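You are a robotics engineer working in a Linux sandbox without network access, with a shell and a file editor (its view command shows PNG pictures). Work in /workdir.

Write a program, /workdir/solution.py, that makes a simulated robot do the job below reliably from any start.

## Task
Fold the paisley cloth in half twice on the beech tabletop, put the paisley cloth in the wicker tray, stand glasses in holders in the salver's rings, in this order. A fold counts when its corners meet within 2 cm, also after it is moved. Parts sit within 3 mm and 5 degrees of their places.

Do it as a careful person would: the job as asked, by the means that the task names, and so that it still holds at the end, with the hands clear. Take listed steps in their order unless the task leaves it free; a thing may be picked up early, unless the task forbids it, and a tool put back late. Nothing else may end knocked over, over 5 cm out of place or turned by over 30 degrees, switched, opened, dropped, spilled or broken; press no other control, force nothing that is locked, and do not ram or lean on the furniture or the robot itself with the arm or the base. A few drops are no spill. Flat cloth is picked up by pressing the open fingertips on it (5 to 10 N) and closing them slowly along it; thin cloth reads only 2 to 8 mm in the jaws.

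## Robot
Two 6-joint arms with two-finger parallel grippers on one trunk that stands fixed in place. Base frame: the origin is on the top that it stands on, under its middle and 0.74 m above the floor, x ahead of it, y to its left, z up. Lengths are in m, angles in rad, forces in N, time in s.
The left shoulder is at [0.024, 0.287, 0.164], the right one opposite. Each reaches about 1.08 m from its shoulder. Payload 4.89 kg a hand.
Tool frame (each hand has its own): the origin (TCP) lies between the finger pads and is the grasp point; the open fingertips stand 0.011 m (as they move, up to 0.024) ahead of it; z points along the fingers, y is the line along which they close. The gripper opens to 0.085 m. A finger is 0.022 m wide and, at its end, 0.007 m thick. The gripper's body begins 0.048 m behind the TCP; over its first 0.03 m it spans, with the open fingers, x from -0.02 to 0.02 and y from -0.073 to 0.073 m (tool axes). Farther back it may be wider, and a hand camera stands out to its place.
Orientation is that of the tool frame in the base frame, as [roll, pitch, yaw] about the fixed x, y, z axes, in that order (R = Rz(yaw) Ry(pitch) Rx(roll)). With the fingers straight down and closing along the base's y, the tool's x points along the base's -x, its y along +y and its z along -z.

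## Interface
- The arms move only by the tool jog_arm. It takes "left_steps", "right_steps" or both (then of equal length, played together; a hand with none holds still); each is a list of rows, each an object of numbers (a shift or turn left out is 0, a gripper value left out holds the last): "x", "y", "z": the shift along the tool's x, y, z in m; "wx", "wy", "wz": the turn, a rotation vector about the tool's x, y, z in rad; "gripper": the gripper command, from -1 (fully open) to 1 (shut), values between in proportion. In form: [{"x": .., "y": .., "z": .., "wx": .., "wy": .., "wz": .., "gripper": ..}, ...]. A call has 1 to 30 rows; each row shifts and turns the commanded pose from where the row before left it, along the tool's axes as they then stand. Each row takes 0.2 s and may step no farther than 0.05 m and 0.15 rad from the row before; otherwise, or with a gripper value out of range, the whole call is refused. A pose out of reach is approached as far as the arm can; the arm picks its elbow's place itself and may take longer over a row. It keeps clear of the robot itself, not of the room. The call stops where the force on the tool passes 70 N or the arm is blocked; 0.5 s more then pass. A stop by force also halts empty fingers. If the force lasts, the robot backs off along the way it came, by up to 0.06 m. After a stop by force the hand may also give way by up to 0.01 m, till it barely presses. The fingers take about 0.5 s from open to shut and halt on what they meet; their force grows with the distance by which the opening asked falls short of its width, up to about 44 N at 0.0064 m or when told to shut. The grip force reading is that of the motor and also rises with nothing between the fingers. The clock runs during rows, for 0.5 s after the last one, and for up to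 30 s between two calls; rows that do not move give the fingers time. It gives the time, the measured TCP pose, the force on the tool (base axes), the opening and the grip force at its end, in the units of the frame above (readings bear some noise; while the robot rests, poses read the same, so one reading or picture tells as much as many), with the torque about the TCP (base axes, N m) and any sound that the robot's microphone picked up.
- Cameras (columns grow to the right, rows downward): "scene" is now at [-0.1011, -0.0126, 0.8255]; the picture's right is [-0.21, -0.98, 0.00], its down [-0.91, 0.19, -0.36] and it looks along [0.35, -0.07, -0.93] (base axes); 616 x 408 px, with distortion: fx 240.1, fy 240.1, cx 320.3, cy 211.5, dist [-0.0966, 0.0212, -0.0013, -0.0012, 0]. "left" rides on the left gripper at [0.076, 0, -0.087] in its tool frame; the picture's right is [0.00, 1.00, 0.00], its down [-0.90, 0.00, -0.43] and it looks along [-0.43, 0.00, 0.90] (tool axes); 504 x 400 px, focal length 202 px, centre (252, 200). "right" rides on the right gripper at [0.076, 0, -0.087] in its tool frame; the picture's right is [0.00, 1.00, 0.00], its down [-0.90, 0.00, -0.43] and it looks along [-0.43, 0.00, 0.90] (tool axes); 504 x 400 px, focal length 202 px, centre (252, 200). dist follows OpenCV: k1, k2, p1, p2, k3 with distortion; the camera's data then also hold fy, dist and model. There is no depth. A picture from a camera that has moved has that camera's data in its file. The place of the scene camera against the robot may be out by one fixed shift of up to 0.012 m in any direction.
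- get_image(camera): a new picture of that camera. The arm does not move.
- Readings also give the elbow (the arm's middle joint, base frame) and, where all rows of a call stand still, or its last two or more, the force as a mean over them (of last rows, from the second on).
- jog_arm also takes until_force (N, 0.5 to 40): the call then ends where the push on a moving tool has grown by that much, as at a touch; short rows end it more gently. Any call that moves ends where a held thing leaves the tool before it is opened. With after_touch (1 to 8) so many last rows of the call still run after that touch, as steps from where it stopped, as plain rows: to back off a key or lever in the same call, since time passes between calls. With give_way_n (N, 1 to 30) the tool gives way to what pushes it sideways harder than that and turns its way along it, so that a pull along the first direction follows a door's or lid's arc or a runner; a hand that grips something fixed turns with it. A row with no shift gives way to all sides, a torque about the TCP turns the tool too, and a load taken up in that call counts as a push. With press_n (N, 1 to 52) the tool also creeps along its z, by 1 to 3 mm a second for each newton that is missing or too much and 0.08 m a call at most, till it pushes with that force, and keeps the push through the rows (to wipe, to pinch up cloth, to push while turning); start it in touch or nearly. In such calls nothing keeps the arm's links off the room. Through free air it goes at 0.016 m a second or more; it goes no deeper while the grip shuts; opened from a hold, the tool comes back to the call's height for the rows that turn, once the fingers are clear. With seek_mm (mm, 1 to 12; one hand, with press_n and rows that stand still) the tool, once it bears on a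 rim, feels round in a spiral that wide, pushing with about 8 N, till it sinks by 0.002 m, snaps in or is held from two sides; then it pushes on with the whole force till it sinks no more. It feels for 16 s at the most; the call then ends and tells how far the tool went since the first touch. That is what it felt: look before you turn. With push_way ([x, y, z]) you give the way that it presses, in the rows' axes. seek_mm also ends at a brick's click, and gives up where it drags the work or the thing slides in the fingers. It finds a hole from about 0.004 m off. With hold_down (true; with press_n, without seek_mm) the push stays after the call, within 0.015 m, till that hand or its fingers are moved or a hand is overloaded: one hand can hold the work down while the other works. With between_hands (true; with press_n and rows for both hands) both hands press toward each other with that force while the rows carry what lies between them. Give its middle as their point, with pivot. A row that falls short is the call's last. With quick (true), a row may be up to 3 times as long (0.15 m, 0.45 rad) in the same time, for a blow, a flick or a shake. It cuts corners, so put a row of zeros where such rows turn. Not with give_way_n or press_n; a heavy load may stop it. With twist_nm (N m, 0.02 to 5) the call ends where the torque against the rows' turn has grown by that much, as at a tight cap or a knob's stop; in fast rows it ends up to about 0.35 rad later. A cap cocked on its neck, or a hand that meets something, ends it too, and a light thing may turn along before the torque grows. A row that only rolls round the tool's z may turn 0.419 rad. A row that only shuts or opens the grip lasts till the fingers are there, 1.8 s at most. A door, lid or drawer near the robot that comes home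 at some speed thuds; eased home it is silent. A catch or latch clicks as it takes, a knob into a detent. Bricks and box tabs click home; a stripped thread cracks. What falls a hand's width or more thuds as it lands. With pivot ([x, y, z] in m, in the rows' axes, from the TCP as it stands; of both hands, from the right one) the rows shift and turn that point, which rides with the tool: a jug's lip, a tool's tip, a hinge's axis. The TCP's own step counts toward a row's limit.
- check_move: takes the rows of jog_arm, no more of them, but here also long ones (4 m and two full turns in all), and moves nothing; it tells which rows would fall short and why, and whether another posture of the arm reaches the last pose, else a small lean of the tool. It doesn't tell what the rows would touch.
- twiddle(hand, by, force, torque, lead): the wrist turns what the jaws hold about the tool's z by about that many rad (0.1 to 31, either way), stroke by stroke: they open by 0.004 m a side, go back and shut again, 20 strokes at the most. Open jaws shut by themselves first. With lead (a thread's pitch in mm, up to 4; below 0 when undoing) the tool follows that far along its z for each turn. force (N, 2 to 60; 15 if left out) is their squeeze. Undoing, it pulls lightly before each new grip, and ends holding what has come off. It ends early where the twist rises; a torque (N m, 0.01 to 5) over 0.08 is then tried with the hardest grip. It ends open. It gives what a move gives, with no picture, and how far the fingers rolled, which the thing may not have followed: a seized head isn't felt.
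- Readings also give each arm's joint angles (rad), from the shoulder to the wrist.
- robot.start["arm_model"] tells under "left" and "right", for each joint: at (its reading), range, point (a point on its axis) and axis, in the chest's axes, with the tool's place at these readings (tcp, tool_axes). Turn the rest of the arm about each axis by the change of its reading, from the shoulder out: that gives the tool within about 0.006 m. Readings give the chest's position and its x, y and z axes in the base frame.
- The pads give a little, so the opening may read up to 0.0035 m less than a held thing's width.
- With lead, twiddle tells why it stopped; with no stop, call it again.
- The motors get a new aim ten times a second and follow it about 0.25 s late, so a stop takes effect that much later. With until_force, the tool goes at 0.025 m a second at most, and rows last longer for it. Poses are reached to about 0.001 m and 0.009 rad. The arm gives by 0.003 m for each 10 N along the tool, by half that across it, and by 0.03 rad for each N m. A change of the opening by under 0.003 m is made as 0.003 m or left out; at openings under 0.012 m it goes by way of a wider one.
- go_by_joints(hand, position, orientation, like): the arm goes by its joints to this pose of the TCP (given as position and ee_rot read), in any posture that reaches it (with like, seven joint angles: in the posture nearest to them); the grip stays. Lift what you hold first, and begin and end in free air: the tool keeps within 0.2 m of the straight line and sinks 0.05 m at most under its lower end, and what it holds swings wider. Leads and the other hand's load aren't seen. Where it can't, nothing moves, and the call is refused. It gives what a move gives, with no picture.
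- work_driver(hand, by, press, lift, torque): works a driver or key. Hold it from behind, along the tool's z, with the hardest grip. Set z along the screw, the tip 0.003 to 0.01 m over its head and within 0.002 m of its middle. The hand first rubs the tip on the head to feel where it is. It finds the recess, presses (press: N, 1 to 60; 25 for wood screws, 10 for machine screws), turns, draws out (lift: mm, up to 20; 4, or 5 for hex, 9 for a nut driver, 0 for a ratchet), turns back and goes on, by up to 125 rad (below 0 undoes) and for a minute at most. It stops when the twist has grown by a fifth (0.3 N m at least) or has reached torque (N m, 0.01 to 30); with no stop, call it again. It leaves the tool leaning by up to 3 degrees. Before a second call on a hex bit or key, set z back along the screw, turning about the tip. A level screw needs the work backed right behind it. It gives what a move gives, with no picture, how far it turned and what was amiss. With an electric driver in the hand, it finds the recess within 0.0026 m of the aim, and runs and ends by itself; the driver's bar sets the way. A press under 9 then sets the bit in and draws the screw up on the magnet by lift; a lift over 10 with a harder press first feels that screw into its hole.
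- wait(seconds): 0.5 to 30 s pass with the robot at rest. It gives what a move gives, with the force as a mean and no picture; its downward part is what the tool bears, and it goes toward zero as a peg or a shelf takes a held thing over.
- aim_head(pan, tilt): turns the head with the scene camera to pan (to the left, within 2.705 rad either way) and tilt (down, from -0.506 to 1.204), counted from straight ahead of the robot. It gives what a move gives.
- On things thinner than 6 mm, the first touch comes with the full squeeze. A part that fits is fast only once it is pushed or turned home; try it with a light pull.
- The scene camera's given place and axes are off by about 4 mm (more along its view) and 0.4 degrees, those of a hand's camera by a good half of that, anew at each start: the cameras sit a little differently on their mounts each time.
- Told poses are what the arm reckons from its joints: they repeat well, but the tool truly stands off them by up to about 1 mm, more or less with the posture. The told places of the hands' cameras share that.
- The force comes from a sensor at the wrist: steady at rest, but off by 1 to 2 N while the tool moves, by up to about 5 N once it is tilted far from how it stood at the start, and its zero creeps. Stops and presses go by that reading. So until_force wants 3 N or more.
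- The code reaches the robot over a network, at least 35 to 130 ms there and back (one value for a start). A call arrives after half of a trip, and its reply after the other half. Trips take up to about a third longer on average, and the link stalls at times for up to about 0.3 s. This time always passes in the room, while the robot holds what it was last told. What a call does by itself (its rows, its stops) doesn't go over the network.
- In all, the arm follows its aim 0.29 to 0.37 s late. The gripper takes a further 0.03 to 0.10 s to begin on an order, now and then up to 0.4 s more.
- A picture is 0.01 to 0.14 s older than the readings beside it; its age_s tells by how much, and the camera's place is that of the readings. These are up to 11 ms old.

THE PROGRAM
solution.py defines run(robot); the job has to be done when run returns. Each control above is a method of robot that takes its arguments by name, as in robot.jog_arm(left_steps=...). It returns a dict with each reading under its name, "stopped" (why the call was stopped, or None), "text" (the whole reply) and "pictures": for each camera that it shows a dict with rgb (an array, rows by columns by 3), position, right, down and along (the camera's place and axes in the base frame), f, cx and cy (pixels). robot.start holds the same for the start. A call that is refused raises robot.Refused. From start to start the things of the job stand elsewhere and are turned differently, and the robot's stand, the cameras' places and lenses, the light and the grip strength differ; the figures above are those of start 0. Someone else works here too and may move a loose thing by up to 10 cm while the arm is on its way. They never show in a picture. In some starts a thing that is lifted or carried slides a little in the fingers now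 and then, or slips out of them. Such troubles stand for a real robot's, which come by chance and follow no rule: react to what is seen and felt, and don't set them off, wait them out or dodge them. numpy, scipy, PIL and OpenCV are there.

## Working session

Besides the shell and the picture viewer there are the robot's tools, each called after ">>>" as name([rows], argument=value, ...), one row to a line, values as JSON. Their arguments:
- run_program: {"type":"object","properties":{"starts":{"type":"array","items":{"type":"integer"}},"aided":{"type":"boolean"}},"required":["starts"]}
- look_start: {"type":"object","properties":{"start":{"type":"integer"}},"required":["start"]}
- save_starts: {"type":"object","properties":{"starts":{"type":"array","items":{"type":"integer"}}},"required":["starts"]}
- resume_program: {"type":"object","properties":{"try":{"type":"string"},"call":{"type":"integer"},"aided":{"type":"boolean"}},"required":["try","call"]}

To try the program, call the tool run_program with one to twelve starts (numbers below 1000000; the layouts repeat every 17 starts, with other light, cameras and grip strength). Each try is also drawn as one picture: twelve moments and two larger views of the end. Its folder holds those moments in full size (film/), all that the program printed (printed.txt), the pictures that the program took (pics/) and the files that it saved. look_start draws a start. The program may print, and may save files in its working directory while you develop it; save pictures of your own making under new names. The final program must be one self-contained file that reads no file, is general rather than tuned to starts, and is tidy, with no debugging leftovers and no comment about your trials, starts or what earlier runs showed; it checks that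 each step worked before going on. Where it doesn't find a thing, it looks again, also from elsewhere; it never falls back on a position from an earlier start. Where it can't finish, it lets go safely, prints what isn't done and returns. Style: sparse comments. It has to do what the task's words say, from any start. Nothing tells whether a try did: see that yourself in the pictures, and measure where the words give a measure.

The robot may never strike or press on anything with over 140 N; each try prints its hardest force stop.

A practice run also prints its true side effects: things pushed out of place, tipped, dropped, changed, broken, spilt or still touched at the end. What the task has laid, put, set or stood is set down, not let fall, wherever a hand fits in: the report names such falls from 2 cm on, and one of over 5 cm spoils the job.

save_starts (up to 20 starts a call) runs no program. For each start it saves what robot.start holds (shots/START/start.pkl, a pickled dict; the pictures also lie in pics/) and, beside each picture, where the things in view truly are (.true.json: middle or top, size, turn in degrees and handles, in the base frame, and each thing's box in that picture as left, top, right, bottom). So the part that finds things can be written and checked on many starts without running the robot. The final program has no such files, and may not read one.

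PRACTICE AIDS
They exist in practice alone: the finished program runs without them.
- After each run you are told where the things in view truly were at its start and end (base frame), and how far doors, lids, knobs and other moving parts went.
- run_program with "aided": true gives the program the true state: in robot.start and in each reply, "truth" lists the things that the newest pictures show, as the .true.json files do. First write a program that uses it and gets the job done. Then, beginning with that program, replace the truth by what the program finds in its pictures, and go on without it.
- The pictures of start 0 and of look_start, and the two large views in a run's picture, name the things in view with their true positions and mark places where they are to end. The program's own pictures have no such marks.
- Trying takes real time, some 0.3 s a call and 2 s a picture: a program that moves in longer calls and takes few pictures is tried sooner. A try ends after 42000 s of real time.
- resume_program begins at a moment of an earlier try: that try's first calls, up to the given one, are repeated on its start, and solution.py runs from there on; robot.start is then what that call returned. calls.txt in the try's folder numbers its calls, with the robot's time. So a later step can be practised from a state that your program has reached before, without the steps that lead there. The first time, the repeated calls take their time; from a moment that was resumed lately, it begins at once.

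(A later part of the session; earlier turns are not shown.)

```bash
cd /workdir; cat dev/p0_head.py dev/p1_see.py
```

```text
"""Fold the cloth twice, lay it in the tray, then stand the glasses in holders in the salver's rings."""
import re
from contextlib import suppress
from dataclasses import dataclass, replace
from functools import cached_property

import cv2
import numpy as np
from scipy.spatial.transform import Rotation

X, Y, Z = np.eye(3)
SIDE = {'left': 1, 'right': -1}

CLOTH = (0.30, 0.40)
BORDER = 0.038
TRAY = (0.222, 0.272, 0.035)
RINGS, RING_PITCH = 3, 0.075
RING_FLOOR, RING_WALL = 0.004, 0.007
HOLDER_FLOOR = 0.008
RIM = 0.0226
HEIGHT = {'holder': 0.041, 'glass': 0.077}
PROFILE = {'holder': [0.0226] * 6, 'glass': [0.0228, 0.0211, 0.0197, 0.0189, 0.0188, 0.0188]}
HANDLE = np.array([(26, -3), (30, -2), (34, -1), (38, -2), (42, -3), (45, -7), (46, -12), (45, -17), (42, -22),
                   (38, -26), (33, -28)]) / 1000

WIDE_OPEN = 0.085
CAMERA = np.array([0.076, 0, -0.087])
WRIST_OFFSET, BASE_RADIUS = 0.134, 0.076
TRAVEL_HEIGHT = 0.15
WORK_MIDDLE = np.array([0.4, 0, 0])
PARK_BEARING = {'left': np.radians(110), 'right': np.radians(-143)}

CLOTH_HELD = 0.0013
PRESS, DRAG_PRESS, PIN_PRESS = 7, 5, 4
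PINCH_OPEN, PINCH_DEPTH, PINCH_SIDE = 0.046, 0.015, 0.02
PLEAT, CLAMP_SHORT = 0.032, 0.004
PINCH_TILT, CLAMP_TILT = np.radians([-5, 70])
OVERHANG = 0.022
STOW_INSET = 0.06
LAY_DOWN = [(0.12, 0.245, 50), (0.12, 0.2, 50), (0.05, 0.135, 45), (-0.02, 0.07, 36), (-0.07, 0.02, 28)]
FOLD_GOOD, FOLD_BAD = 0.011, 0.028
GRASP_OPEN = 0.064
CUP_SEEN, CUP_SURE = 0.5, 0.72
LEAN_GAIN = {'holder': 0.17, 'glass': 0.32}


class Trouble(Exception):
    """A step did not work."""


# ---------------------------------------------------------------- geometry

def unit(v):
    v = np.asarray(v, float)
    return v / np.maximum(np.linalg.norm(v, axis=-1, keepdims=True), 1e-12)


def flat(p):
    return np.asarray(p, float) * [1, 1, 0]


def apart(p, q):
    return np.linalg.norm(flat(np.subtract(p, q)), axis=-1)


def heading(v):
    return np.arctan2(v[1], v[0])


def wrap(angle):
    return (angle + np.pi) % (2 * np.pi) - np.pi


def toward(angle):
    return np.stack([np.cos(angle), np.sin(angle), np.zeros_like(angle)], -1)


def turn(axis, angle):
    return Rotation.from_rotvec(unit(axis) * angle).as_matrix()


def swing(a, b):
    """The shortest rotation that takes direction a to direction b."""
    return Rotation.align_vectors([b], [a])[0].as_matrix()


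def down(yaw, lean=0.0):
    """Fingers down with the camera toward yaw; the wrist leans that way by lean."""
    x = toward(yaw)
    return np.column_stack([x, np.cross(x, Z), -Z]) @ turn(Y, -lean)


def grid(*ranges):
    return np.stack(np.meshgrid(*ranges, indexing='ij'), -1).reshape(-1, len(ranges))


def span(middle, reach, step):
    return middle + np.arange(-reach, reach + step / 2, step)


def ground(middle, reach, step, z=0.0):
    """A square of points at one height, laid out as a plan with x along its rows."""
    x, y = np.meshgrid(span(middle[0], reach, step), span(middle[1], reach, step))
    return np.dstack([x, y, np.full_like(x, z)])


def extreme(points, direction):
    along = points @ unit(direction)
    return points[along > along.max() - 0.0015].mean(0)


def chain(points):
    return np.stack([points[..., :-1, :], points[..., 1:, :]], -2)


def circle(radius, count):
    return radius * toward(np.linspace(0, 2 * np.pi, count + 1))


# ---------------------------------------------------------------- pictures

class View:
    """A picture in which points of the room can be looked up."""

    def __init__(self, picture, shift=(0, 0, 0), hand=None):
        self.picture = picture
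        self.axes = np.array([picture[k] for k in ('right', 'down', 'along')], float)
        self.origin = np.array(picture['position']) + np.asarray(shift) @ self.axes
        self.rgb = np.asarray(picture['rgb'], np.float32)
        self.clear = self.past_fingers(*hand) if hand else np.ones(self.rgb.shape[:2], np.float32)

    def past_fingers(self, tcp, axes, opening):
        p = self.picture
        row, col = np.indices(self.rgb.shape[:2]) + 0.5
        rays = np.dstack([(col - p['cx']) / p['f'], (row - p['cy']) / p['f'], np.ones_like(col)]) @ self.axes @ axes
        eye = (np.array(p['position']) - tcp) @ axes
        hidden = np.zeros(col.shape, bool)
        for face in (0.013, 0.0, -0.013):
            hit = eye + rays * ((face - eye[0]) / np.minimum(rays[..., :1], -1e-6))
            off, depth = abs(hit[..., 1]) - opening / 2, hit[..., 2]
            finger = (off > -0.003 - 0.6 * np.maximum(-0.025 - depth, 0)) & (off < 0.018 + 1.3 * np.maximum(-0.015 - depth, 0))
            hidden |= finger & (depth < fingertip(opening) + 0.004) | (depth < -0.042)
        return np.float32(~hidden)

    def pixels(self, points):
        p = self.picture
        q = (points - self.origin) @ self.axes.T
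        depth = np.maximum(q[..., 2], 1e-3)
        x, y = np.clip(q[..., 0] / depth, -2, 2), np.clip(q[..., 1] / depth, -2, 2)
        if 'dist' in p:
            k1, k2, p1, p2, k3 = p['dist']
            r = x * x + y * y
            g = 1 + r * (k1 + r * (k2 + r * k3))
            x, y = x * g + 2 * p1 * x * y + p2 * (r + 2 * x * x), y * g + p1 * (r + 2 * y * y) + 2 * p2 * x * y
        return np.stack([p['cx'] + p['f'] * x, p['cy'] + p.get('fy', p['f']) * y], -1).astype(np.float32) - 0.5

    def at(self, image, points):
        return cv2.remap(image, self.pixels(points), None, cv2.INTER_LINEAR)

    @cached_property
    def edges(self):
        return np.dstack([edge_field(self.rgb) * self.clear[..., None], self.clear])

    @cached_property
    def grey(self):
        return cv2.GaussianBlur(np.log(self.rgb + 25).mean(2), None, 1.0)

    @cached_property
    def ruby(self):
        r, g, b = cv2.split(cv2.GaussianBlur(np.log(self.rgb + 8), None, 1.0))
        return np.clip((r + b - 2 * g - 0.05) / 0.15, 0, 1) * np.clip((r - b) / 0.1, 0, 1) * self.clear

    @cached_property
    def sheen(self):
        """Channels in which silver and gold stand out."""
        r, g, b = cv2.split(cv2.GaussianBlur(np.log(self.rgb + 20), None, 0.6))
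        return {'holder': b, 'glass': 1.5 * (g - b)}

    @cached_property
    def dyed(self):
        """The blue and the red of the cloth's border."""
        r, g, b = cv2.split(cv2.GaussianBlur(np.log(self.rgb + 8), None, 0.5))
        return np.clip(np.maximum((b - g - 0.1) / 0.25, (r - g - 0.45) / 0.4), 0, 1) * self.clear

    def across(self, image, strokes):
        """An image's values on each stroke and just to either side of it."""
        ends = self.pixels(strokes)
        middle, run = ends.mean(-2), unit(ends[..., 1, :] - ends[..., 0, :])
        reach = np.maximum(1.8, 0.0025 * self.picture['f'] / np.linalg.norm(strokes[:, :1, 0] - self.origin, axis=-1))
        side = np.float32(run[..., ::-1] * [1, -1] * reach[..., None])
        return [cv2.remap(image, middle + k * side, None, cv2.INTER_LINEAR) for k in (0, 1, -1)]

    def agreement(self, strokes):
        """How well an edge runs along each stroke, and whether that stroke is in sight."""
        ends = self.pixels(strokes)
        dx, dy = np.moveaxis(ends[..., 1, :] - ends[..., 0, :], -1, 0)
        cos, sin, seen = np.moveaxis(cv2.remap(self.edges, ends.mean(-2), None, cv2.INTER_LINEAR), -1, 0)
        return (cos * (dx * dx - dy * dy) + 2 * sin * dx * dy) / (dx * dx + dy * dy + 1e-9), seen


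def edge_field(rgb):
    """Edge direction as a doubled angle, fading out with contrast."""
    smooth = cv2.GaussianBlur(np.log(rgb + 25), None, 0.7)
    gx, gy = (cv2.Sobel(smooth, -1, *order, scale=1 / 8) for order in ((1, 0), (0, 1)))
    tensor = np.dstack([(gy * gy - gx * gx).mean(2), -2 * (gx * gy).mean(2), (gx * gx + gy * gy).mean(2)])
    tensor = cv2.GaussianBlur(tensor, None, 0.8)
    strength = tensor[..., 2:] + 1e-9
    return tensor[..., :2] / (strength + 0.04 * np.sqrt(strength))


def fingertip(opening):
    return np.interp(opening, [0, 0.02, 0.04, 0.06, 0.085], [0.0245, 0.0242, 0.0228, 0.019, 0.011])


def in_parts(score, poses):
    return np.concatenate([score(part) for part in np.array_split(poses, len(poses) // 4000 + 1)])


def match(views, model, poses):
    """How far the views confirm a model's outline, for each pose: 0 is chance, 1 a perfect drawing."""
    total = sight = 0
    for view in views:
        agree, shown = view.agreement(model(poses, view.origin))
        total, sight = total + (agree - 0.15 * shown).mean(1), sight + shown.mean(1)
    return total / np.maximum(sight, 0.75)


def refine(score, pose, spread, rounds=14):
    """Cross-entropy search for the best pose near a guess."""
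    noise = np.random.default_rng(0).normal(size=(rounds, 240, len(pose)))
    pose, spread = np.array(pose, float), np.array(spread, float)
    shape = np.eye(len(pose))
    for step in noise:
        offsets = step @ np.linalg.cholesky(shape).T
        best = offsets[np.argsort(-score(pose + offsets * spread))[:24]]
        pose = pose + best.mean(0) * spread
        shape = 0.3 * shape + 0.7 * best.T @ best / len(best)
    return pose, float(score(pose[None])[0])


def peaks(poses, scores, count, spacing):
    found = []
    for _ in range(count):
        k = np.argmax(scores)
        found.append(poses[k])
        scores = np.where(apart(poses[:, :3], poses[k, :3]) < spacing, -9, scores)
    return found


def rigid(strokes):
    """Model of a thing that stands level; its pose is x, y, z, yaw."""
    def model(poses, eye):
        x = toward(poses[:, 3])
        axes = np.stack([x, np.cross(Z, x), np.broadcast_to(Z, x.shape)], 1)
        placed = strokes.reshape(-1, 3) @ axes + poses[:, None, :3]
        return placed.reshape(len(poses), -1, 2, 3)
    return model


def search(views, outline, middle, reach, count=5):
    """Likely poses of a level thing with this outline, from plans of the table."""
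    step = 0.004
    half = int(np.linalg.norm(outline, axis=-1).max() / step) + 1
    plan = ground(middle, reach + half * step, step, outline[..., 2].mean())
    shown = [cv2.erode(view.at(view.clear, plan), np.ones((5, 5))) for view in views]
    field = sum(edge_field(view.at(view.rgb, plan)) * seen[..., None] for view, seen in zip(views, shown))
    field = field / np.maximum(sum(shown), 1)[..., None]
    yaws, scores = np.radians(np.arange(0, 180, 2)), []
    for yaw in yaws:
        strokes = outline @ turn(Z, yaw).T
        angle = 2 * heading((strokes[:, 1] - strokes[:, 0]).T)
        col, row = np.round(strokes.mean(1)[:, :2] / step).astype(int).T + half
        kernel = np.zeros((2 * half + 1, 2 * half + 1, 2), np.float32)
        np.add.at(kernel, (row, col), toward(angle)[:, :2])
        scores.append(sum(cv2.filter2D(field[..., k], -1, kernel[..., k]) for k in (0, 1))[half:-half, half:-half])
    poses = np.c_[flat(plan[half:-half, half:-half]).reshape(-1, 3), yaws[np.argmax(scores, 0).ravel()]]
    return peaks(poses, np.max(scores, 0).ravel(), count, 0.05)


def oval(a, b, power, count):
    ray = toward(np.linspace(0, 2 * np.pi, count + 1))
    return ray * [a, b, 0] / (abs(ray) ** power).sum(1, keepdims=True) ** (1 / power)


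def frame(length, width, z, gap=0.01):
    """Strokes along the sides of a rectangle, short of its corners."""
    sides = []
    for along, across, half, offset in ((X, Y, length / 2, width / 2), (Y, X, width / 2, length / 2)):
        run = np.linspace(gap - half, half - gap, int(half / 0.005))[:, None] * along + z * Z
        sides += [chain(run + offset * across), chain(run - offset * across)]
    return np.concatenate(sides)


def ring_row(radius, z, count):
    return np.concatenate([chain(circle(radius, count) + [k * RING_PITCH, 0, z]) for k in (-1, 0, 1)])


CLOTH_OUTLINE = np.concatenate([frame(*CLOTH, 0), frame(CLOTH[0] - 2 * BORDER, CLOTH[1] - 2 * BORDER, 0)])
TRAY_OUTLINE = frame(*TRAY, 0.018)
TRAY_RIM = frame(TRAY[0] + 0.004, TRAY[1] + 0.004, TRAY[2], 0.02)
SALVER_EDGE = chain(oval(0.119, 0.0524, 3.0, 36) + 0.008 * Z)
SALVER_OUTLINE = np.concatenate([ring_row(0.027, 0.008, 16), SALVER_EDGE])
RING_MIDDLES, RING_SPOKES, SALVER_RIM = rigid(ring_row(0, 0, 24)), rigid(ring_row(1, 0, 24)), rigid(SALVER_EDGE)


def salver_model(poses, eye):
    """A ring shows the foot of its wall on one side and the top on the other."""
    middle = RING_MIDDLES(poses, eye)
    spoke = RING_SPOKES(poses, eye) - middle
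    near = ((eye - middle) * spoke).sum(-1, keepdims=True).mean(-2, keepdims=True) > 0.026
    outer = middle + 0.0286 * spoke + np.where(near, RING_FLOOR, 0.0113) * Z
    inner = middle + 0.0242 * spoke + np.where(near, 0.008, RING_FLOOR) * Z
    return np.concatenate([outer, inner, SALVER_RIM(poses, eye)], 1)


def cloth_score(views, poses):
    return match(views, rigid(CLOTH_OUTLINE), poses)


def salver_score(views, poses):
    return match(views, salver_model, poses)


def tray_score(views, poses):
    """Both edges of the rim, and a rim that is lighter than the wall inside it."""
    rim, wall = (rigid(TRAY_RIM * scale)(poses, None).mean(2) for scale in (1, [0.947, 0.957, 1]))
    lighter = sight = 0
    for view in views:
        shown = view.at(view.clear, rim) * view.at(view.clear, wall)
        lighter = lighter + (shown * np.tanh((view.at(view.grey, rim) - view.at(view.grey, wall)) / 0.12)).mean(1)
        sight = sight + shown.mean(1)
    edges = np.r_[TRAY_OUTLINE, frame(TRAY[0] + 0.009, TRAY[1] + 0.009, TRAY[2] - 0.002, 0.022)]
    return (match(views, rigid(edges), poses) + lighter / np.maximum(sight, 0.75)) / 2


@dataclass
class Level:
    """A thing that lies level: how it is searched for and scored, and from what height it is best seen."""
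    name: str
    outline: np.ndarray
    score: callable
    least: float
    height: float

    def fit(self, views, pose, spread=0.004):
        return refine(lambda poses: self.score(views, poses), pose, [spread, spread, 0, 8 * spread], 10)

    def near(self, views, rough):
        """Its pose within a hand's breadth of a rough one, or None."""
        fits = [self.fit(views, pose) for pose in [rough, *search(views, self.outline, rough, 0.12, 2)]]
        pose, score = max(fits, key=lambda fit: fit[1])
        return pose if score > self.least else None


THE_CLOTH = Level('cloth', CLOTH_OUTLINE, cloth_score, 0.3, 0.34)
THE_TRAY = Level('tray', TRAY_OUTLINE, tray_score, 0.39, 0.36)
THE_SALVER = Level('salver', SALVER_OUTLINE, salver_score, 0.23, 0.28)


def cup_outline(kind, poses, eye):
    """Rim and silhouette of a cup posed by the middle of its rim and its axis, and how much wall shows."""
    top, axis = poses[:, None, :3], unit(poses[:, None, 3:6])
    sight = eye - top
    sight = sight - axis * (sight * axis).sum(-1, keepdims=True)
    distance = np.linalg.norm(sight, axis=-1, keepdims=True) + 1e-9
    x = sight / distance
    y = np.cross(axis, x)
    graze = np.arccos(np.minimum(RIM / distance, 1))

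    def around(depth, radius, angle):
        return chain(top - depth * axis + radius * (np.cos(angle) * x + np.sin(angle) * y))
    depth, radius = np.linspace(0.004, HEIGHT[kind], 6)[:, None], np.array(PROFILE[kind])[:, None]
    wall = [around(depth, radius, graze), around(depth[-1], radius[-1], graze * np.linspace(1, -1, 7)[:, None]),
            around(depth[::-1], radius[::-1], -graze)]
    rim = around(0, radius[0], np.linspace(0, 2 * np.pi, 25)[:, None])
    return rim, np.concatenate(wall, 1), np.clip(distance[:, 0, 0] / RIM - 1.2, 0, 1)


@dataclass
class Cup:
    kind: str
    top: np.ndarray
    axis: np.ndarray
    score: float
    views: list
    handle: np.ndarray = None

    @property
    def foot(self):
        return self.top - HEIGHT[self.kind] * self.axis

    @property
    def middle(self):
        return (self.top + self.foot) / 2

    @property
    def tilt(self):
        return np.degrees(np.arccos(np.clip(self.axis[2], -1, 1)))


def cup_score(views, kind, poses):
    """Evidence for a cup: a thin shining rim, the edges of its wall, and ruby inside only if it is a glass."""
    total = sight = 0
    body = poses[:, None, :3] - unit(poses[:, None, 3:6]) * np.linspace(0.1, 0.5, 4)[:, None] * HEIGHT[kind]
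    for view in views:
        rim, wall, sideways = cup_outline(kind, poses, view.origin)
        agree, shown = view.agreement(rim)
        here, one, other = view.across(view.sheen[kind], rim)
        rise = np.stack([here - one, here - other])
        score = (0.2 * agree + shown * (rise / (abs(rise) + 0.12)).mean(0)).mean(1)
        score += 0.25 * sideways * (view.agreement(wall)[0].mean(1) - 0.15)
        ruby = view.at(view.ruby, body).mean(1)
        if kind == 'glass':
            _, one, other = view.across(view.ruby, wall)
            score += 0.4 * sideways * (abs((one - other).mean(1)) - 0.2)
            ruby = view.at(view.clear, body).mean(1) - ruby
        total, sight = total + score - 0.4 * ruby, sight + shown.mean(1)
    return total / np.maximum(sight, 0.75)


def resting_score(views, kind, poses):
    """A cup that is not held has its lowest point near the table."""
    rise = poses[:, 5]
    slant = np.sqrt(np.maximum(1 - rise ** 2, 0))
    lowest = poses[:, 2] - np.maximum(HEIGHT[kind] * rise + PROFILE[kind][-1] * slant, RIM * slant)
    highest = np.where(rise > 0.99, RING_FLOOR + HOLDER_FLOOR, 0.004)
    return cup_score(views, kind, poses) - 30 * np.maximum(np.maximum(-lowest, lowest - highest) - 0.001, 0)


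def fit_cup(views, kind, top, axis, rock=0.0):
    sides = np.linalg.svd(axis[None])[2][1:]

    def poses(x):
        return np.c_[x[:, :3], unit(axis + x[:, 3:] @ sides)]
    best, score = refine(lambda x: resting_score(views, kind, poses(x)), np.r_[top, 0, 0], [0.003] * 3 + [rock] * 2)
    return Cup(kind, best[:3], poses(best[None])[0, 3:], score, views)


def fit_any_way(views, kind, top, axis):
    """A cup counts as leaning only where that explains the pictures much better."""
    straight = fit_cup(views, kind, top, axis)
    rocked = fit_cup(views, kind, straight.top, axis, 0.18)
    return rocked if axis[2] < 0.99 or rocked.score > straight.score + LEAN_GAIN[kind] else straight


def find_cups(views, kind, middle, reach, lying=False, count=7):
    """Candidates for cups of one kind that stand, or lie, within reach of a point."""
    places = ground(middle, reach, 0.004, RIM) if lying else ground(middle, reach, 0.003, HEIGHT[kind] + 0.006)
    if lying and kind == 'glass':
        places = places[np.max([view.at(view.ruby, places) for view in views], 0) > 0.7]
    axes = toward(np.radians(np.arange(0, 360, 12))) if lying else Z[None]
    places, axes = np.broadcast_arrays(places.reshape(-1, 1, 3), axes)
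    poses = np.dstack([places + lying * axes * HEIGHT[kind] / 2, axes]).reshape(-1, 6)
    if not len(poses):
        return []
    scores = in_parts(lambda part: cup_score(views, kind, part), poses)
    return [fit_any_way(views, kind, pose[:3], pose[3:]) for pose in peaks(poses, scores, count, 0.02)]


def distinct(cups):
    kept = []
    for cup in sorted(cups, key=lambda c: -c.score):
        alike = sum(other.kind == cup.kind for other in kept)
        if cup.score > CUP_SEEN and alike < RINGS and all(apart(cup.middle, other.middle) > 0.035 for other in kept):
            kept.append(cup)
    return kept


def handle_line(cup, sides):
    return cup.top + HANDLE[:, :1] * sides[..., None, :] + HANDLE[:, 1:] * cup.axis


def find_handle(cup):
    sides = toward(np.radians(np.arange(0, 360, 3))) @ swing(Z, cup.axis).T
    strokes, score = chain(handle_line(cup, sides)), 0
    for view in cup.views:
        agree, shown = view.agreement(strokes)
        here, one, other = view.across(view.grey, strokes)
        ridge = abs(2 * here - one - other) - abs(one - other)
        score = score + (agree + shown * np.tanh(ridge / 0.2)).mean(1)
    return sides[np.argmax(score)]


def fit_held(view, cup, axes):
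    """Where a cup sits between the jaws; it can only have slid and rocked in their plane."""
    def poses(x):
        axis = np.cos(x[:, 3:]) * cup.axis + np.sin(x[:, 3:]) * np.cross(axes[:, 1], cup.axis)
        return np.c_[cup.top + x[:, :3] @ axes.T, axis]

    def score(x):
        return cup_score([view], cup.kind, poses(x)) - np.linalg.norm(x * [2, 10, 2, 0.2], axis=1)
    trials = grid(span(0, 0.016, 0.002), [0], span(0.006, 0.016, 0.002), span(0, 0.6, 0.1))
    best, found = refine(score, trials[np.argmax(score(trials))], [0.0015, 0.001, 0.0015, 0.06])
    top, axis = np.split(poses(best[None])[0], 2)
    return replace(cup, top=top, axis=axis, score=found)


def camera_shift(views, middle):
    """The camera's offset on its mount that makes several views of a flat pattern agree."""
    plan = ground(middle, 0.1, 0.004, 0.001)
    plan = plan[cv2.erode(np.min([view.at(view.clear, plan) for view in views], 0), np.ones((7, 7))) > 0.99]

    def score(shifts):
        seen = np.array([view.at(view.grey, plan - (shifts @ view.axes)[:, None]) for view in views])
        return (unit(seen - seen.mean(-1, keepdims=True)).mean(0) ** 2).sum(-1)
    return refine(score, np.zeros(3), [0.003] * 3)


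def table_edge(views, start, outward):
    """A point of the strongest straight edge beyond start, its outward normal and its contrast."""
    def score(lines):
        normal = toward(heading(outward) + lines[:, 1:])
        points = start + lines[:, :1, None] * normal + span(0, 0.17, 0.01)[:, None] * np.cross(Z, normal)
        contrast = 0
        for gap in (0.001, 0.003):
            sides, steps = [points + k * normal for k in (-gap, gap)], []
            for view in views:
                inside, outside = (np.log(view.at(view.rgb, side) + 25) for side in sides)
                bare = np.min([view.at(view.clear, side) - view.at(view.dyed, side) for side in sides], 0)
                steps.append((bare * np.tanh(np.linalg.norm(inside - outside, axis=-1))).mean(1))
            contrast = contrast + np.min(steps, 0) / 2
        return contrast
    lines = grid(span(0.1, 0.12, 0.002), span(0, 0.35, 0.0125))
    (offset, angle), contrast = refine(score, lines[np.argmax(score(lines))], [0.001, 0.01], 6)
    normal = toward(heading(outward) + angle)
    return start + offset * normal, normal, contrast


def cloth_print(view, middle, reach):
    """Points of the cloth's starred border, and of the cream field of its top layer."""
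    plan = ground(middle, reach, 0.001, 0.003)
    dyed = np.uint8(view.at(view.dyed, plan) > 0.5)
    dyed = cv2.morphologyEx(cv2.morphologyEx(dyed, cv2.MORPH_CLOSE, np.ones((3, 3))), cv2.MORPH_OPEN, np.ones((3, 3)))
    contours, tree = cv2.findContours(dyed, cv2.RETR_CCOMP, cv2.CHAIN_APPROX_NONE)
    stars = [parent for contour, (*_, parent) in zip(contours, tree[0] if contours else [])
             if parent >= 0 and 60 < cv2.contourArea(contour) < 350]
    bands = [contours[k] for k in set(stars) if stars.count(k) > 1]
    if not bands:
        raise Trouble('the cloth is not where it was')
    border = np.concatenate(bands)
    inside = cv2.fillConvexPoly(np.zeros_like(dyed), cv2.convexHull(border), 1) & (1 - dyed)
    inside = cv2.morphologyEx(inside & (view.at(view.clear, plan) > 0.99), cv2.MORPH_OPEN, np.ones((3, 3)))
    _, labels, stats, _ = cv2.connectedComponentsWithStats(inside, connectivity=4)
    field = plan[labels == 1 + np.argmax(stats[1:, cv2.CC_STAT_AREA])]
    return flat(plan[border[:, 0, 1], border[:, 0, 0]]), flat(field)
```

```bash
cd /workdir; cat dev/p2_rig.py dev/p5_run.py
```

```text
# ---------------------------------------------------------------- motion

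@dataclass
class Pose:
    tcp: np.ndarray
    axes: np.ndarray
    opening: float = None

    @property
    def tip(self):
        return self.tcp + fingertip(0) * self.axes[:, 2]

    def moved(self, by, opening=None):
        return Pose(self.tcp + by, self.axes, opening)


def by_tip(tip, axes, opening=None):
    return Pose(tip - fingertip(0) * axes[:, 2], axes, opening)


def by_finger(tip, axes, opening, other):
    """The pose that has one fingertip at tip and the second finger toward other."""
    across = axes[:, 1] * np.sign(axes[:, 1] @ other)
    return Pose(tip + opening / 2 * across - fingertip(opening) * axes[:, 2], axes, opening)


def jaws(opening):
    return {'gripper': float(np.clip(1 - 2 * opening / WIDE_OPEN, -1, 1))}


class Rig:
    """The robot, moved by poses in the base frame."""

    def __init__(self, robot):
        self.robot, self.state = robot, robot.start
        self.base = {hand: flat(robot.start['arm_model'][hand]['point'][0]) for hand in SIDE}
        self.shift = {hand: np.zeros(3) for hand in SIDE}
        self.shut = dict.fromkeys(SIDE, False)

    def pose(self, hand):
        axes = Rotation.from_euler('xyz', self.state[f'{hand}_ee_rot']).as_matrix()
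        return Pose(np.array(self.state[f'{hand}_position']), axes)

    def opening(self, hand):
        return self.state[f'{hand}_grip_width']

    def look(self, camera, masked=True):
        picture = self.robot.get_image(camera=camera)['pictures'][camera]
        if camera not in SIDE:
            return View(picture)
        pose = self.pose(camera)
        return View(picture, self.shift[camera], (pose.tcp, pose.axes, self.opening(camera)) if masked else None)

    def rows(self, ways, step, angle):
        """Rows through the way points, and for each row the way point that it leads to."""
        here, rows, leads = [self.pose(hand) for hand in ways], {hand: [] for hand in ways}, []
        for index, goals in enumerate(zip(*ways.values())):
            legs = [(goal.tcp - pose.tcp, Rotation.from_matrix(pose.axes.T @ goal.axes).as_rotvec())
                    for pose, goal in zip(here, goals)]
            count = 1 + int(max(max(np.linalg.norm(run) / step, np.linalg.norm(spin) / angle) for run, spin in legs))
            for steps, pose, goal, (run, spin) in zip(rows.values(), here, goals, legs):
                for k in range(count):
                    row = np.r_[run @ pose.axes @ Rotation.from_rotvec(spin * k / count).as_matrix(), spin] / count
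                    steps.append(dict(zip(('x', 'y', 'z', 'wx', 'wy', 'wz'), row.tolist())))
                    steps[-1].update({} if goal.opening is None else jaws(goal.opening))
            here, leads = goals, leads + [index] * count
        return rows, leads

    def play(self, rows, **options):
        """Runs rows; gives the reason of a stop and the row in which it came."""
        for first in range(0, len(next(iter(rows.values()))), 30):
            part = {hand: steps[first:first + 30] for hand, steps in rows.items()}
            self.state = self.robot.jog_arm(**{f'{hand}_steps': steps for hand, steps in part.items()}, **options)
            stop = self.state['stopped']
            row = re.search(r'row (\d+)', stop or '')
            done = int(row[1]) if row else 30
            for hand, steps in part.items():
                self.shut[hand] = [self.shut[hand], *(step['gripper'] == 1 for step in steps[:done] if 'gripper' in step)][-1]
            if stop:
                return stop, first + done - 1
        return None, None

    def follow(self, ways, step=0.045, **options):
        """Goes through way points; tells whether a touch that was asked for ended the move."""
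        for _ in range(4):
            rows, leads = self.rows(ways, step, 0.14)
            stop, row = self.play(rows, **options)
            if not stop or 'left the tool' not in stop or any(self.shut[hand] for hand in ways):
                break
            ways = {hand: way[leads[min(row, len(leads) - 1)]:] for hand, way in ways.items()}
        if stop and 'until_force' in options and 'as much as was asked' in stop:
            return True
        if stop:
            raise Trouble(f'a move was stopped: {stop}')
        if 'press_n' not in options and max(np.linalg.norm(self.pose(hand).tcp - way[-1].tcp) for hand, way in ways.items()) > 0.008:
            raise Trouble('an arm fell short of its goal')
        return False

    def move(self, hand, *poses, **options):
        return self.follow({hand: poses}, **options)

    def grip(self, hands, openings, **options):
        stop, _ = self.play({hand: [jaws(opening) for opening in openings] for hand in hands}, **options)
        if stop and 'left the tool' not in stop:
            raise Trouble(f'the fingers were stopped: {stop}')

    def reaches(self, ways):
        rows = {f'{hand}_steps': steps for hand, steps in self.rows(ways, 0.3, 1.0)[0].items()}
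        try:
            return 'every row is in reach' in self.robot.check_move(**rows)['text']
        except self.robot.Refused:
            return False

    def arm_heading(self, hand, bearing, radius):
        return bearing + SIDE[hand] * np.arcsin(min(WRIST_OFFSET / radius, 1))

    def route(self, hand, goal, height=TRAVEL_HEIGHT, start=None, count=None):
        """Way points up, round the arm's base and down, with the wrist's roll kept inside its range."""
        def polar(pose):
            arm, tilt = flat(pose.tcp) - self.base[hand], Rotation.from_matrix(swing(-Z, pose.axes[:, 2]))
            bearing, radius = heading(arm), np.linalg.norm(arm)
            roll = heading(tilt.inv().apply(pose.axes[:, 0])) - self.arm_heading(hand, bearing, radius)
            return np.r_[bearing, radius, max(pose.tcp[2], height), roll % (2 * np.pi), tilt.as_rotvec()]

        def pose_at(bearing, radius, z, roll, *tilt):
            axes = Rotation.from_rotvec(tilt).as_matrix() @ down(roll + self.arm_heading(hand, bearing, radius))
            return Pose(self.base[hand] + radius * toward(bearing) + z * Z, axes)
        a, b = polar(start or self.pose(hand)), polar(goal)
        count = count or 1 + int(max(abs(b[0] - a[0]) / 0.4, abs(b[3] - a[3]) / 0.95))
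        way = [pose_at(*point) for point in np.linspace(a, b, count + 1)]
        way[-1].opening = goal.opening
        return way + [goal]

    def travel(self, goals):
        self.follow({hand: self.route(hand, goal, count=6 if len(goals) > 1 else None) for hand, goal in goals.items()})

    def park(self, *hands):
        places = {hand: self.base[hand] + 0.36 * toward(PARK_BEARING[hand]) + 0.3 * Z for hand in hands}
        self.travel({hand: Pose(places[hand], down(PARK_BEARING[hand] + np.pi), WIDE_OPEN) for hand in hands})

    def look_down(self, hand, point, height, yaw, back=0.0):
        """A picture from above a point, with the camera toward yaw and set back that way, as nearly as the arm can."""
        point, choices = flat(point), grid([0, 0.4, -0.4, 0.9, -0.9, 1.6, -1.6, np.pi], [0, 0.06], [0, 0.22, 0.45])
        for swerve, rise, lean in sorted(choices, key=lambda choice: abs(choice) @ [1, 15, 3]):
            spin, axes = turn(np.cross(point - self.base[hand], Z), lean), down(yaw + swerve)
            goal = Pose(point + spin @ ((height + rise) * Z - axes @ (CAMERA - back * X)), spin @ axes, WIDE_OPEN)
            way = self.route(hand, goal)
            if goal.tcp[2] > 0.11 and self.reaches({hand: way}):
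                self.move(hand, *way, goal)
                return self.look(hand)
        raise Trouble(f'the {hand} hand cannot get a view of the place')

    def calibrate(self, hand, middle):
        """Learns how the hand's camera sits from three views of the flat cloth."""
        bearing = heading(middle - self.base[hand])
        for _ in range(3):
            self.shift[hand] = np.zeros(3)
            views = [self.look_down(hand, middle + aside * toward(bearing + roll + np.pi / 2), 0.26, bearing + roll)
                     for roll, aside in ((np.pi, 0.1), (np.pi / 2, 0), (-np.pi / 2, 0))]
            shift, agreement = camera_shift(views, middle)
            if agreement > 0.95:
                self.shift[hand] = shift
                return

    def let_go(self, hand):
        """Lowers what the hand holds until it rests, frees it and rises, as far as each of these goes."""
        width = self.opening(hand)
        with suppress(Trouble):
            if self.shut[hand] and width > CLOTH_HELD:
                pose = self.pose(hand)
                self.move(hand, pose.moved(min(0.016 - pose.tip[2], 0) * Z), until_force=4)
        with suppress(Trouble):
            self.grip([hand], [width + 0.016] * 3)
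            pose = self.pose(hand)
            self.move(hand, pose.moved(max(TRAVEL_HEIGHT - pose.tcp[2], 0) * Z), step=0.03)


def overviews(rig, hand):
    """Ever more laborious ways to see the table."""
    yield [rig.look('scene')]
    for spot in (WORK_MIDDLE + 0.2 * toward(angle) for angle in np.radians([0, -100, 100])):
        try:
            yield [rig.look_down(hand, spot, 0.5, yaw) for yaw in (np.pi, np.pi / 2)]
        except Trouble:
            continue


def locate(rig, hand, thing, guess=None, avoid=()):
    """The pose of the cloth, tray or salver, confirmed from near by."""
    def guesses():
        if guess is not None:
            yield guess
        for views in overviews(rig, hand):
            poses = search(views, thing.outline, WORK_MIDDLE, 0.55, 8)
            yield from [pose for pose in poses if all(apart(pose[:3], other[:3]) > 0.2 for other in avoid)][:2]
    for rough in guesses():
        yaws = heading(rough[:3] - rig.base[hand]) + np.radians([200, 130])
        try:
            views = [rig.look_down(hand, rough[:3], thing.height, yaw, 0.17 * thing.height) for yaw in yaws]
        except Trouble:
            continue
        pose = thing.near(views, rough)
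        if pose is not None:
            return pose
    raise Trouble(f'the {thing.name} was not found')


# ---------------------------------------------------------------- the job

def do_job(rig, steps):
    rig.park('left', 'right')
    cloth = locate(rig, 'left', THE_CLOTH)
    rig.calibrate('left', cloth[:3])
    tray = locate(rig, 'left', THE_TRAY, avoid=[cloth])
    salver = locate(rig, 'left', THE_SALVER, avoid=[cloth, tray])
    bench = survey(rig, salver, salver[:3] + 0.12 * unit(flat(-salver[:3])))
    bench = clear_cloth(rig, bench, cloth)
    rig.park('left')
    fold_and_stow(rig, cloth, tray)
    steps.pop(0)
    bench = survey(rig, bench.salver, work_middle(bench))
    persist(rig, bench, lambda bench, failures: next_move(rig, bench, failures), 24)
    steps.pop(0)
    rig.park('left')


def run(robot):
    rig = Rig(robot)
    steps = ['folding the cloth and laying it in the tray', 'standing the glasses in the rings']
    try:
        do_job(rig, steps)
    except Trouble as trouble:
        print(f'Stopped: {trouble}. Not done: {"; ".join(steps) or "nothing"}.')
        for hand in SIDE:
            rig.let_go(hand)
```

```bash
cd /workdir; cat dev/p3_cloth.py
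```

```text
# ---------------------------------------------------------------- the cloth

@dataclass
class Table:
    """The table's edge on the right hand's side: u runs along it away from the robot, v into the table."""
    u: np.ndarray
    v: np.ndarray
    edge: float

    def point(self, along, overhang):
        return along * self.u + (self.edge - overhang) * self.v


@dataclass
class Strip:
    """The cloth after one fold: by hand its top corners, those below them and the border's widths; its right end's outline."""
    tops: dict
    bottoms: dict
    rims: dict
    outline: np.ndarray


def level_axes(pose, ahead, turns=4):
    """Of the axes of a level thing, the one nearest to ahead, and the one to its left."""
    u = extreme(toward(pose[3] + np.arange(turns) * 2 * np.pi / turns), ahead)
    return u, np.cross(Z, u)


def find_table(rig, cloth):
    u, v = level_axes(cloth, cloth[:3], 2)
    for reach in (0.0, 0.06, -0.06):
        start = cloth[:3] - CLOTH[1] / 2 * v + reach * u
        views = [rig.look_down('right', start + inside * v, 0.24, heading(v)) for inside in (0.04, -0.03)]
        point, outward, contrast = table_edge(views, start, -v)
        if contrast > 0.2:
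            return Table(np.cross(Z, outward), -outward, -point @ outward)
    raise Trouble("the table's edge was not found")


def top_corner(field, u, outward, rim):
    """The corner of the top layer."""
    return extreme(field, u + outward) + rim @ [u, outward]


def outer_corner(border, u, outward):
    """The corner of the smallest box round all layers."""
    near = border[apart(border, extreme(border, u + outward)) < 0.075]
    return (near @ u).max() * u + (near @ outward).max() * outward


def skew(border, u, outward):
    """How much the outward side of the cloth gains along u."""
    stations = (border @ u).max() - np.arange(0.02, 0.14, 0.01)
    slices = [border[abs(border @ u - station) < 0.006] for station in stations]
    side = np.array([extreme(points, outward) for points in slices if len(points)])
    return np.arctan(np.polyfit(side @ u, side @ outward, 1)[0]) if len(side) > 5 else 0.0


def press(rig, grips):
    """Sets open fingertips on the cloth; gives the height at which each hand's came to rest."""
    poses = {hand: Pose(spot + 0.014 * Z - fingertip(opening) * axes[:, 2], axes, opening)
             for hand, (spot, axes, opening) in grips.items()}
    rig.travel({hand: pose.moved(0.05 * Z, pose.opening) for hand, pose in poses.items()})
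    rig.follow({hand: [pose] for hand, pose in poses.items()})
    rig.follow({hand: [rig.pose(hand)] * 9 for hand in poses}, press_n=PRESS)
    return {hand: rig.pose(hand).tcp[2] - fingertip(pose.opening) for hand, pose in poses.items()}


def lift_off(rig, hands):
    rig.follow({hand: [rig.pose(hand).moved(0.07 * Z)] for hand in hands})


def holds_cloth(rig, hand):
    return rig.shut[hand] and CLOTH_HELD < rig.opening(hand) < 0.014


def pinch(rig, hands):
    """Closes pressed fingers slowly; those that catch nothing open and rise."""
    rig.grip(hands, [*np.linspace(PINCH_OPEN - 0.005, 0, 9), 0], press_n=PRESS)
    missed = [hand for hand in hands if not holds_cloth(rig, hand)]
    if missed:
        rig.follow({hand: [rig.pose(hand).moved(0.005 * Z, 0.02), rig.pose(hand).moved(0.05 * Z)] for hand in missed})
    return missed


def drag(rig, grips, pivot, goal, angle):
    """Slides and turns the cloth under pressed fingertips, so that pivot comes to goal."""
    press(rig, grips)
    ways = {}
    for hand, (spot, axes, _) in grips.items():
        start = rig.pose(hand).tcp + pivot - spot
        ways[hand] = [Pose(start + slid * (goal - pivot) + spin @ (spot - pivot), spin @ axes)
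                      for slid, spin in ((0.3, turn(Z, angle / 2)), (0.7, turn(Z, angle)), (1, turn(Z, angle)))]
    rig.follow(ways, step=0.015, press_n=DRAG_PRESS)
    lift_off(rig, grips)


def arc(start, end, axes, hinge, angle, parts):
    """Poses that carry a gripped edge over a fold."""
    rise = 0.41 * apart(start, end) * Z
    return [by_tip(start + (end - start) * s + rise * np.sin(np.pi * s), turn(hinge, angle * s) @ axes) for s in parts]


def pinch_near_corners(rig, cloth):
    """Pinches up both near corners; gives the cloth's axes and the widths of its border at each."""
    u, v = level_axes(cloth, cloth[:3], 2)
    corners = {hand: cloth[:3] - CLOTH[0] / 2 * u + side * CLOTH[1] / 2 * v for hand, side in SIDE.items()}
    free, rims = list(SIDE), {}
    for _ in range(8):
        axes = {hand: turn(v, -0.04) @ down(heading(SIDE[hand] * v)) for hand in free}
        rig.travel({hand: Pose(corners[hand] - SIDE[hand] * 0.04 * v + 0.15 * Z, axes[hand], PINCH_OPEN) for hand in free})
        grips, strayed = {}, 0
        for hand in free:
            outward = SIDE[hand] * v
            border, field = cloth_print(rig.look(hand), corners[hand], 0.16)
            corner = extreme(border, outward - u)
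            strayed, corners[hand] = max(strayed, apart(corner, corners[hand])), corner
            edge = extreme(border[abs((corner - border) @ outward - PINCH_SIDE) < 0.011], -u)
            grips[hand] = (corner + ((edge - corner) @ u + PINCH_DEPTH) * u - PINCH_SIDE * outward, axes[hand], PINCH_OPEN)
            rims[hand] = np.clip((corner - extreme(field, outward - u)) @ np.c_[-u, outward], BORDER - 0.01, BORDER + 0.01)
        if strayed > 0.025:
            v = unit(corners['left'] - corners['right'])
            u = np.cross(v, Z)
        elif max(press(rig, grips).values()) > 0.004 and len(free) == 2:
            lift_off(rig, free)
            drag(rig, {hand: (spot + 0.2 * u - SIDE[hand] * 0.03 * v, down(heading(SIDE[hand] * v)), 0.07)
                       for hand, (spot, _, _) in grips.items()}, cloth[:3], cloth[:3] + 0.028 * u, 0)
            corners = {hand: corner + 0.028 * u for hand, corner in corners.items()}
        else:
            free = pinch(rig, free)
        if not free:
            return u, v, rims
    raise Trouble('the corners of the cloth could not be pinched up')


def unroll(rig, hands, ahead):
    """The rear finger pins the cloth while the other opens, so that the pinched pleat falls flat."""
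    rig.follow({hand: [by_tip(flat(rig.pose(hand).tip) + 0.007 * Z, rig.pose(hand).axes)] for hand in hands})
    rig.follow({hand: [rig.pose(hand)] * 4 for hand in hands}, press_n=PIN_PRESS)
    poses = {hand: rig.pose(hand) for hand in hands}
    rig.follow({hand: [by_finger(pose.tip, pose.axes, opening, ahead) for opening in np.linspace(0.006, 0.048, 8)]
                for hand, pose in poses.items()}, press_n=PIN_PRESS)
    lift_off(rig, hands)


def nudge(rig, hand, corner, u, outward, by):
    """Pinches up the top layer near its corner, shifts it and spreads it flat again."""
    press(rig, {hand: (corner - 0.037 * u - 0.025 * outward, down(heading(outward)), PINCH_OPEN)})
    if not pinch(rig, [hand]):
        held = rig.pose(hand)
        rig.move(hand, held.moved(0.015 * Z), held.moved(0.02 * Z + by - 0.012 * u), held.moved(0.004 * Z + by), step=0.015)
        rig.grip([hand], [0, 0, 0, *np.linspace(0.006, PINCH_OPEN, 9), PINCH_OPEN], press_n=PIN_PRESS)
        lift_off(rig, [hand])


def first_fold(rig, cloth):
    """Lays the near edge on the far edge."""
    u, v, rims = pinch_near_corners(rig, cloth)
    held = {hand: rig.pose(hand) for hand in SIDE}
    far = {hand: flat(held[hand].tip) + (CLOTH[0] - 0.035) * u + side * PINCH_SIDE * v for hand, side in SIDE.items()}

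    def carry(parts):
        middle = (far['left'] + far['right']) / 2 - PLEAT * u + 0.002 * v + 0.012 * Z
        half = unit(far['left'] - far['right']) * apart(held['left'].tip, held['right'].tip) / 2
        rig.follow({hand: arc(flat(held[hand].tip) + 0.002 * Z, middle + side * half, held[hand].axes, v, PINCH_TILT, parts)
                    for hand, side in SIDE.items()})
    for parts in (np.r_[1:11, 10] / 16, np.r_[11:17, 16] / 16):
        carry(parts)
        for hand, side in SIDE.items():
            far[hand] = extreme(cloth_print(rig.look(hand), far[hand], 0.1)[0], u + side * v)
    carry([1])
    unroll(rig, SIDE, u)
    for mends_left in range(3, -1, -1):
        prints = {hand: cloth_print(rig.look_down(hand, far[hand] - 0.03 * u, 0.22, heading(side * v)), far[hand], 0.17)
                  for hand, side in SIDE.items()}
        tops = {hand: top_corner(prints[hand][1], u, side * v, rims[hand]) for hand, side in SIDE.items()}
        worst = max(SIDE, key=lambda hand: apart(tops[hand], far[hand]))
        if apart(tops[worst], far[worst]) < (FOLD_GOOD if mends_left else FOLD_BAD):
            return Strip(tops, far, rims, prints['right'][0])
        if mends_left:
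            nudge(rig, worst, tops[worst], u, SIDE[worst] * v, far[worst] - tops[worst])
    raise Trouble('the corners of the first fold do not meet')


def clamp_axes(table, tilt):
    return turn(table.u, tilt) @ down(heading(-table.u))


def under_edge(table, along, opening):
    """The hand from beyond the table, its jaws astride the top and the lower fingertip near the table's side."""
    return by_finger(table.point(along, 0.005) + (0.002 - 0.48 * opening) * Z, clamp_axes(table, CLAMP_TILT), opening, Z)


def clamp_way(rig, table, along):
    pose = under_edge(table, along, 0.07)
    return rig.route('right', pose.moved(0.08 * Z - 0.1 * table.v, 0.07)) + [pose.moved(-0.08 * table.v), pose]


def clamp_place(rig, table, farthest):
    """How far along the edge the cloth's far side may lie for the right hand to get at it."""
    for along in farthest - np.arange(0, 0.2, 0.015):
        if rig.reaches({'right': clamp_way(rig, table, along - 0.025)}):
            return along
    raise Trouble("the right hand cannot work at the table's edge")


def clamp(rig, table, along):
    """Takes all layers by their faces where they stand over the table's edge; the arm leads the faster fingers."""
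    rig.move('right', *clamp_way(rig, table, along))
    stages = [under_edge(table, along, opening) for opening in (0.052, 0.035, 0.018)]
    stages.append(by_tip(table.point(along, 0) + 0.003 * Z, clamp_axes(table, CLAMP_TILT), 0))
    rig.move('right', *(pose for stage in stages for pose in (stage.moved(0), stage.moved(0), stage)), stages[-1], stages[-1])
    if holds_cloth(rig, 'right'):
        return stages[-1]
    rig.move('right', stages[-1].moved(0, 0.05), stages[-1].moved(0), stages[-1].moved(-0.08 * table.v))
    return None


def clamp_overhang(rig, table, corner, inset):
    """Sees that the right far corner overhangs as it should and clamps near it; gives the hand's pose and the top field."""
    u, v = table.u, table.v
    for slack in (0.004, 0.005, 0.007, 0.007, 0.01, 0.01):
        view = rig.look_down('right', corner - 0.04 * u, 0.23, heading(-u), 0.03)
        border, field = cloth_print(view, corner - 0.05 * u, 0.17)
        corner, askew = outer_corner(border, u, -v), skew(border, u, -v)
        goal = table.point(clamp_place(rig, table, corner @ u), OVERHANG)
        if apart(corner, goal) > slack:
            grip = (corner - 0.075 * u + 0.08 * v, down(heading(-v)), 0.06)
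            drag(rig, {'right': grip}, corner, goal, askew * (abs(askew) > 0.06))
            corner = goal
            continue
        pose = clamp(rig, table, corner @ u - inset)
        if pose:
            return pose.moved(0), field
    raise Trouble("the cloth could not be clamped at the table's edge")


def second_fold(rig, table, strip):
    """Slides the strip's right end over the edge, clamps it and lays it on the left end; gives the packet's open corner."""
    u, v = table.u, table.v
    length = unit(strip.tops['left'] - strip.tops['right'])
    across, angle = np.cross(length, Z), wrap(heading(v) - heading(length))
    gaps = {hand: turn(Z, angle) @ (strip.tops[hand] - strip.bottoms[hand]) for hand in SIDE}
    corner = outer_corner(strip.outline, across, -length)
    goal = table.point(clamp_place(rig, table, corner @ u - 0.05), OVERHANG)
    drag(rig, {hand: (strip.tops[hand] - 0.075 * across - side * 0.085 * length, down(heading(side * length)), 0.07)
               for hand, side in SIDE.items()}, corner, goal, angle)
    rig.park('left')
    pose, field = clamp_overhang(rig, table, goal, 0.047)
    corner = top_corner(field, u, -v, strip.rims['right']) - gaps['right'] / 2
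    reach, target = flat(pose.tip) - corner, corner + CLOTH[1] * v

    def carry(parts):
        end = target + (reach @ u + 0.002) * u - (reach @ v + CLAMP_SHORT) * v + 0.017 * Z
        rig.move('right', *arc(pose.tip, end, pose.axes, u, -CLAMP_TILT - np.radians(28), parts))
    carry(np.r_[1:13, 12] / 18)
    field = cloth_print(rig.look('right'), target - 0.02 * (u + v), 0.1)[1]
    target = top_corner(field, u, v, strip.rims['left']) - gaps['left'] / 2
    carry(np.r_[13:19] / 18)
    pose = rig.pose('right')
    rig.move('right', pose.moved(0, 0.016), pose.moved(0.035 * v + 0.005 * Z), pose.moved(0.05 * v + 0.06 * Z), step=0.02)
    view = rig.look_down('right', target - 0.04 * u, 0.23, heading(-u), 0.03)
    border, field = cloth_print(view, target - 0.06 * (u + v), 0.17)
    if apart(top_corner(field, u, v, strip.rims['right']), target) > FOLD_BAD:
        raise Trouble('the corners of the second fold do not meet')
    return outer_corner(border, u, v)


def lay_way(rig, tray, along):
    """Poses that trail the hanging packet into the tray over its left rim, leaning toward the arm's base where they must."""
    a, b = level_axes(tray, along)
    way = []
    for ahead, height, tilt in LAY_DOWN:
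        tip = tray[:3] + (STOW_INSET - CLOTH[0] / 4 - 0.012) * a + ahead * b + height * Z
        out = unit(flat(tip) - rig.base['right'])
        for lean in np.arange(0, 0.5, 0.08):
            pose = by_tip(tip, turn(np.cross(out, Z), lean) @ turn(a, np.radians(tilt)) @ down(heading(-a)))
            if rig.reaches({'right': way + [pose.moved(0.012 * out)]}):
                break
        way.append(pose)
    return way


def stow(rig, table, corner, tray):
    """Turns the packet's open end over the edge, clamps it there and lays it in the tray while the left hand watches."""
    u, v = table.u, table.v
    half = np.array(CLOTH) / 4
    middle = corner - half @ [u, v]
    goal = table.point(middle @ u - 0.02, OVERHANG - 0.012 - half[1])
    drag(rig, {'right': (middle, down(heading(-v)), 0.05)}, middle, goal, -np.pi)
    pose, _ = clamp_overhang(rig, table, goal + half @ [u, -v], CLOTH[0] / 2 - STOW_INSET)
    for _ in range(2):
        seen = THE_TRAY.near([rig.look_down('left', tray[:3] + 0.24 * v, 0.38, heading(-u), 0.06)], tray)
        if seen is not None:
            tray = seen
            break
        tray = locate(rig, 'left', THE_TRAY, tray, avoid=[goal])
    else:
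        rig.park('left')
    rig.move('right', by_tip(pose.tip + 0.06 * Z, clamp_axes(table, np.radians(58))),
             by_tip(pose.tip + 0.24 * Z + 0.08 * v, clamp_axes(table, np.radians(50))), step=0.03)
    for _ in range(3):
        way = lay_way(rig, tray, u)
        rig.move('right', way[0], way[0], step=0.03)
        seen = THE_TRAY.near([rig.look('left')], tray)
        if seen is None or apart(seen[:3], tray[:3]) < 0.01:
            break
        tray = seen
    rig.move('right', *way[1:], step=0.02)
    pose, (a, b) = rig.pose('right'), level_axes(tray, u)
    rig.move('right', pose.moved(0, 0.022), pose.moved(0.006 * Z - 0.02 * b), pose.moved(0.05 * Z - 0.035 * b),
             pose.moved(0.12 * Z - 0.035 * b - 0.05 * a), step=0.02)
    rig.park('right')
    view = rig.look_down('left', tray[:3], 0.33, heading(-a), 0.05)
    if (abs((cloth_print(view, tray[:3], 0.2)[0] - tray[:3]) @ np.c_[a, b]) > np.array(TRAY[:2]) / 2 + 0.01).any():
        raise Trouble('the cloth does not lie inside the tray')


def fold_and_stow(rig, cloth, tray):
    rig.calibrate('right', cloth[:3])
    table = find_table(rig, cloth)
    stow(rig, table, second_fold(rig, table, first_fold(rig, cloth)), tray)
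```

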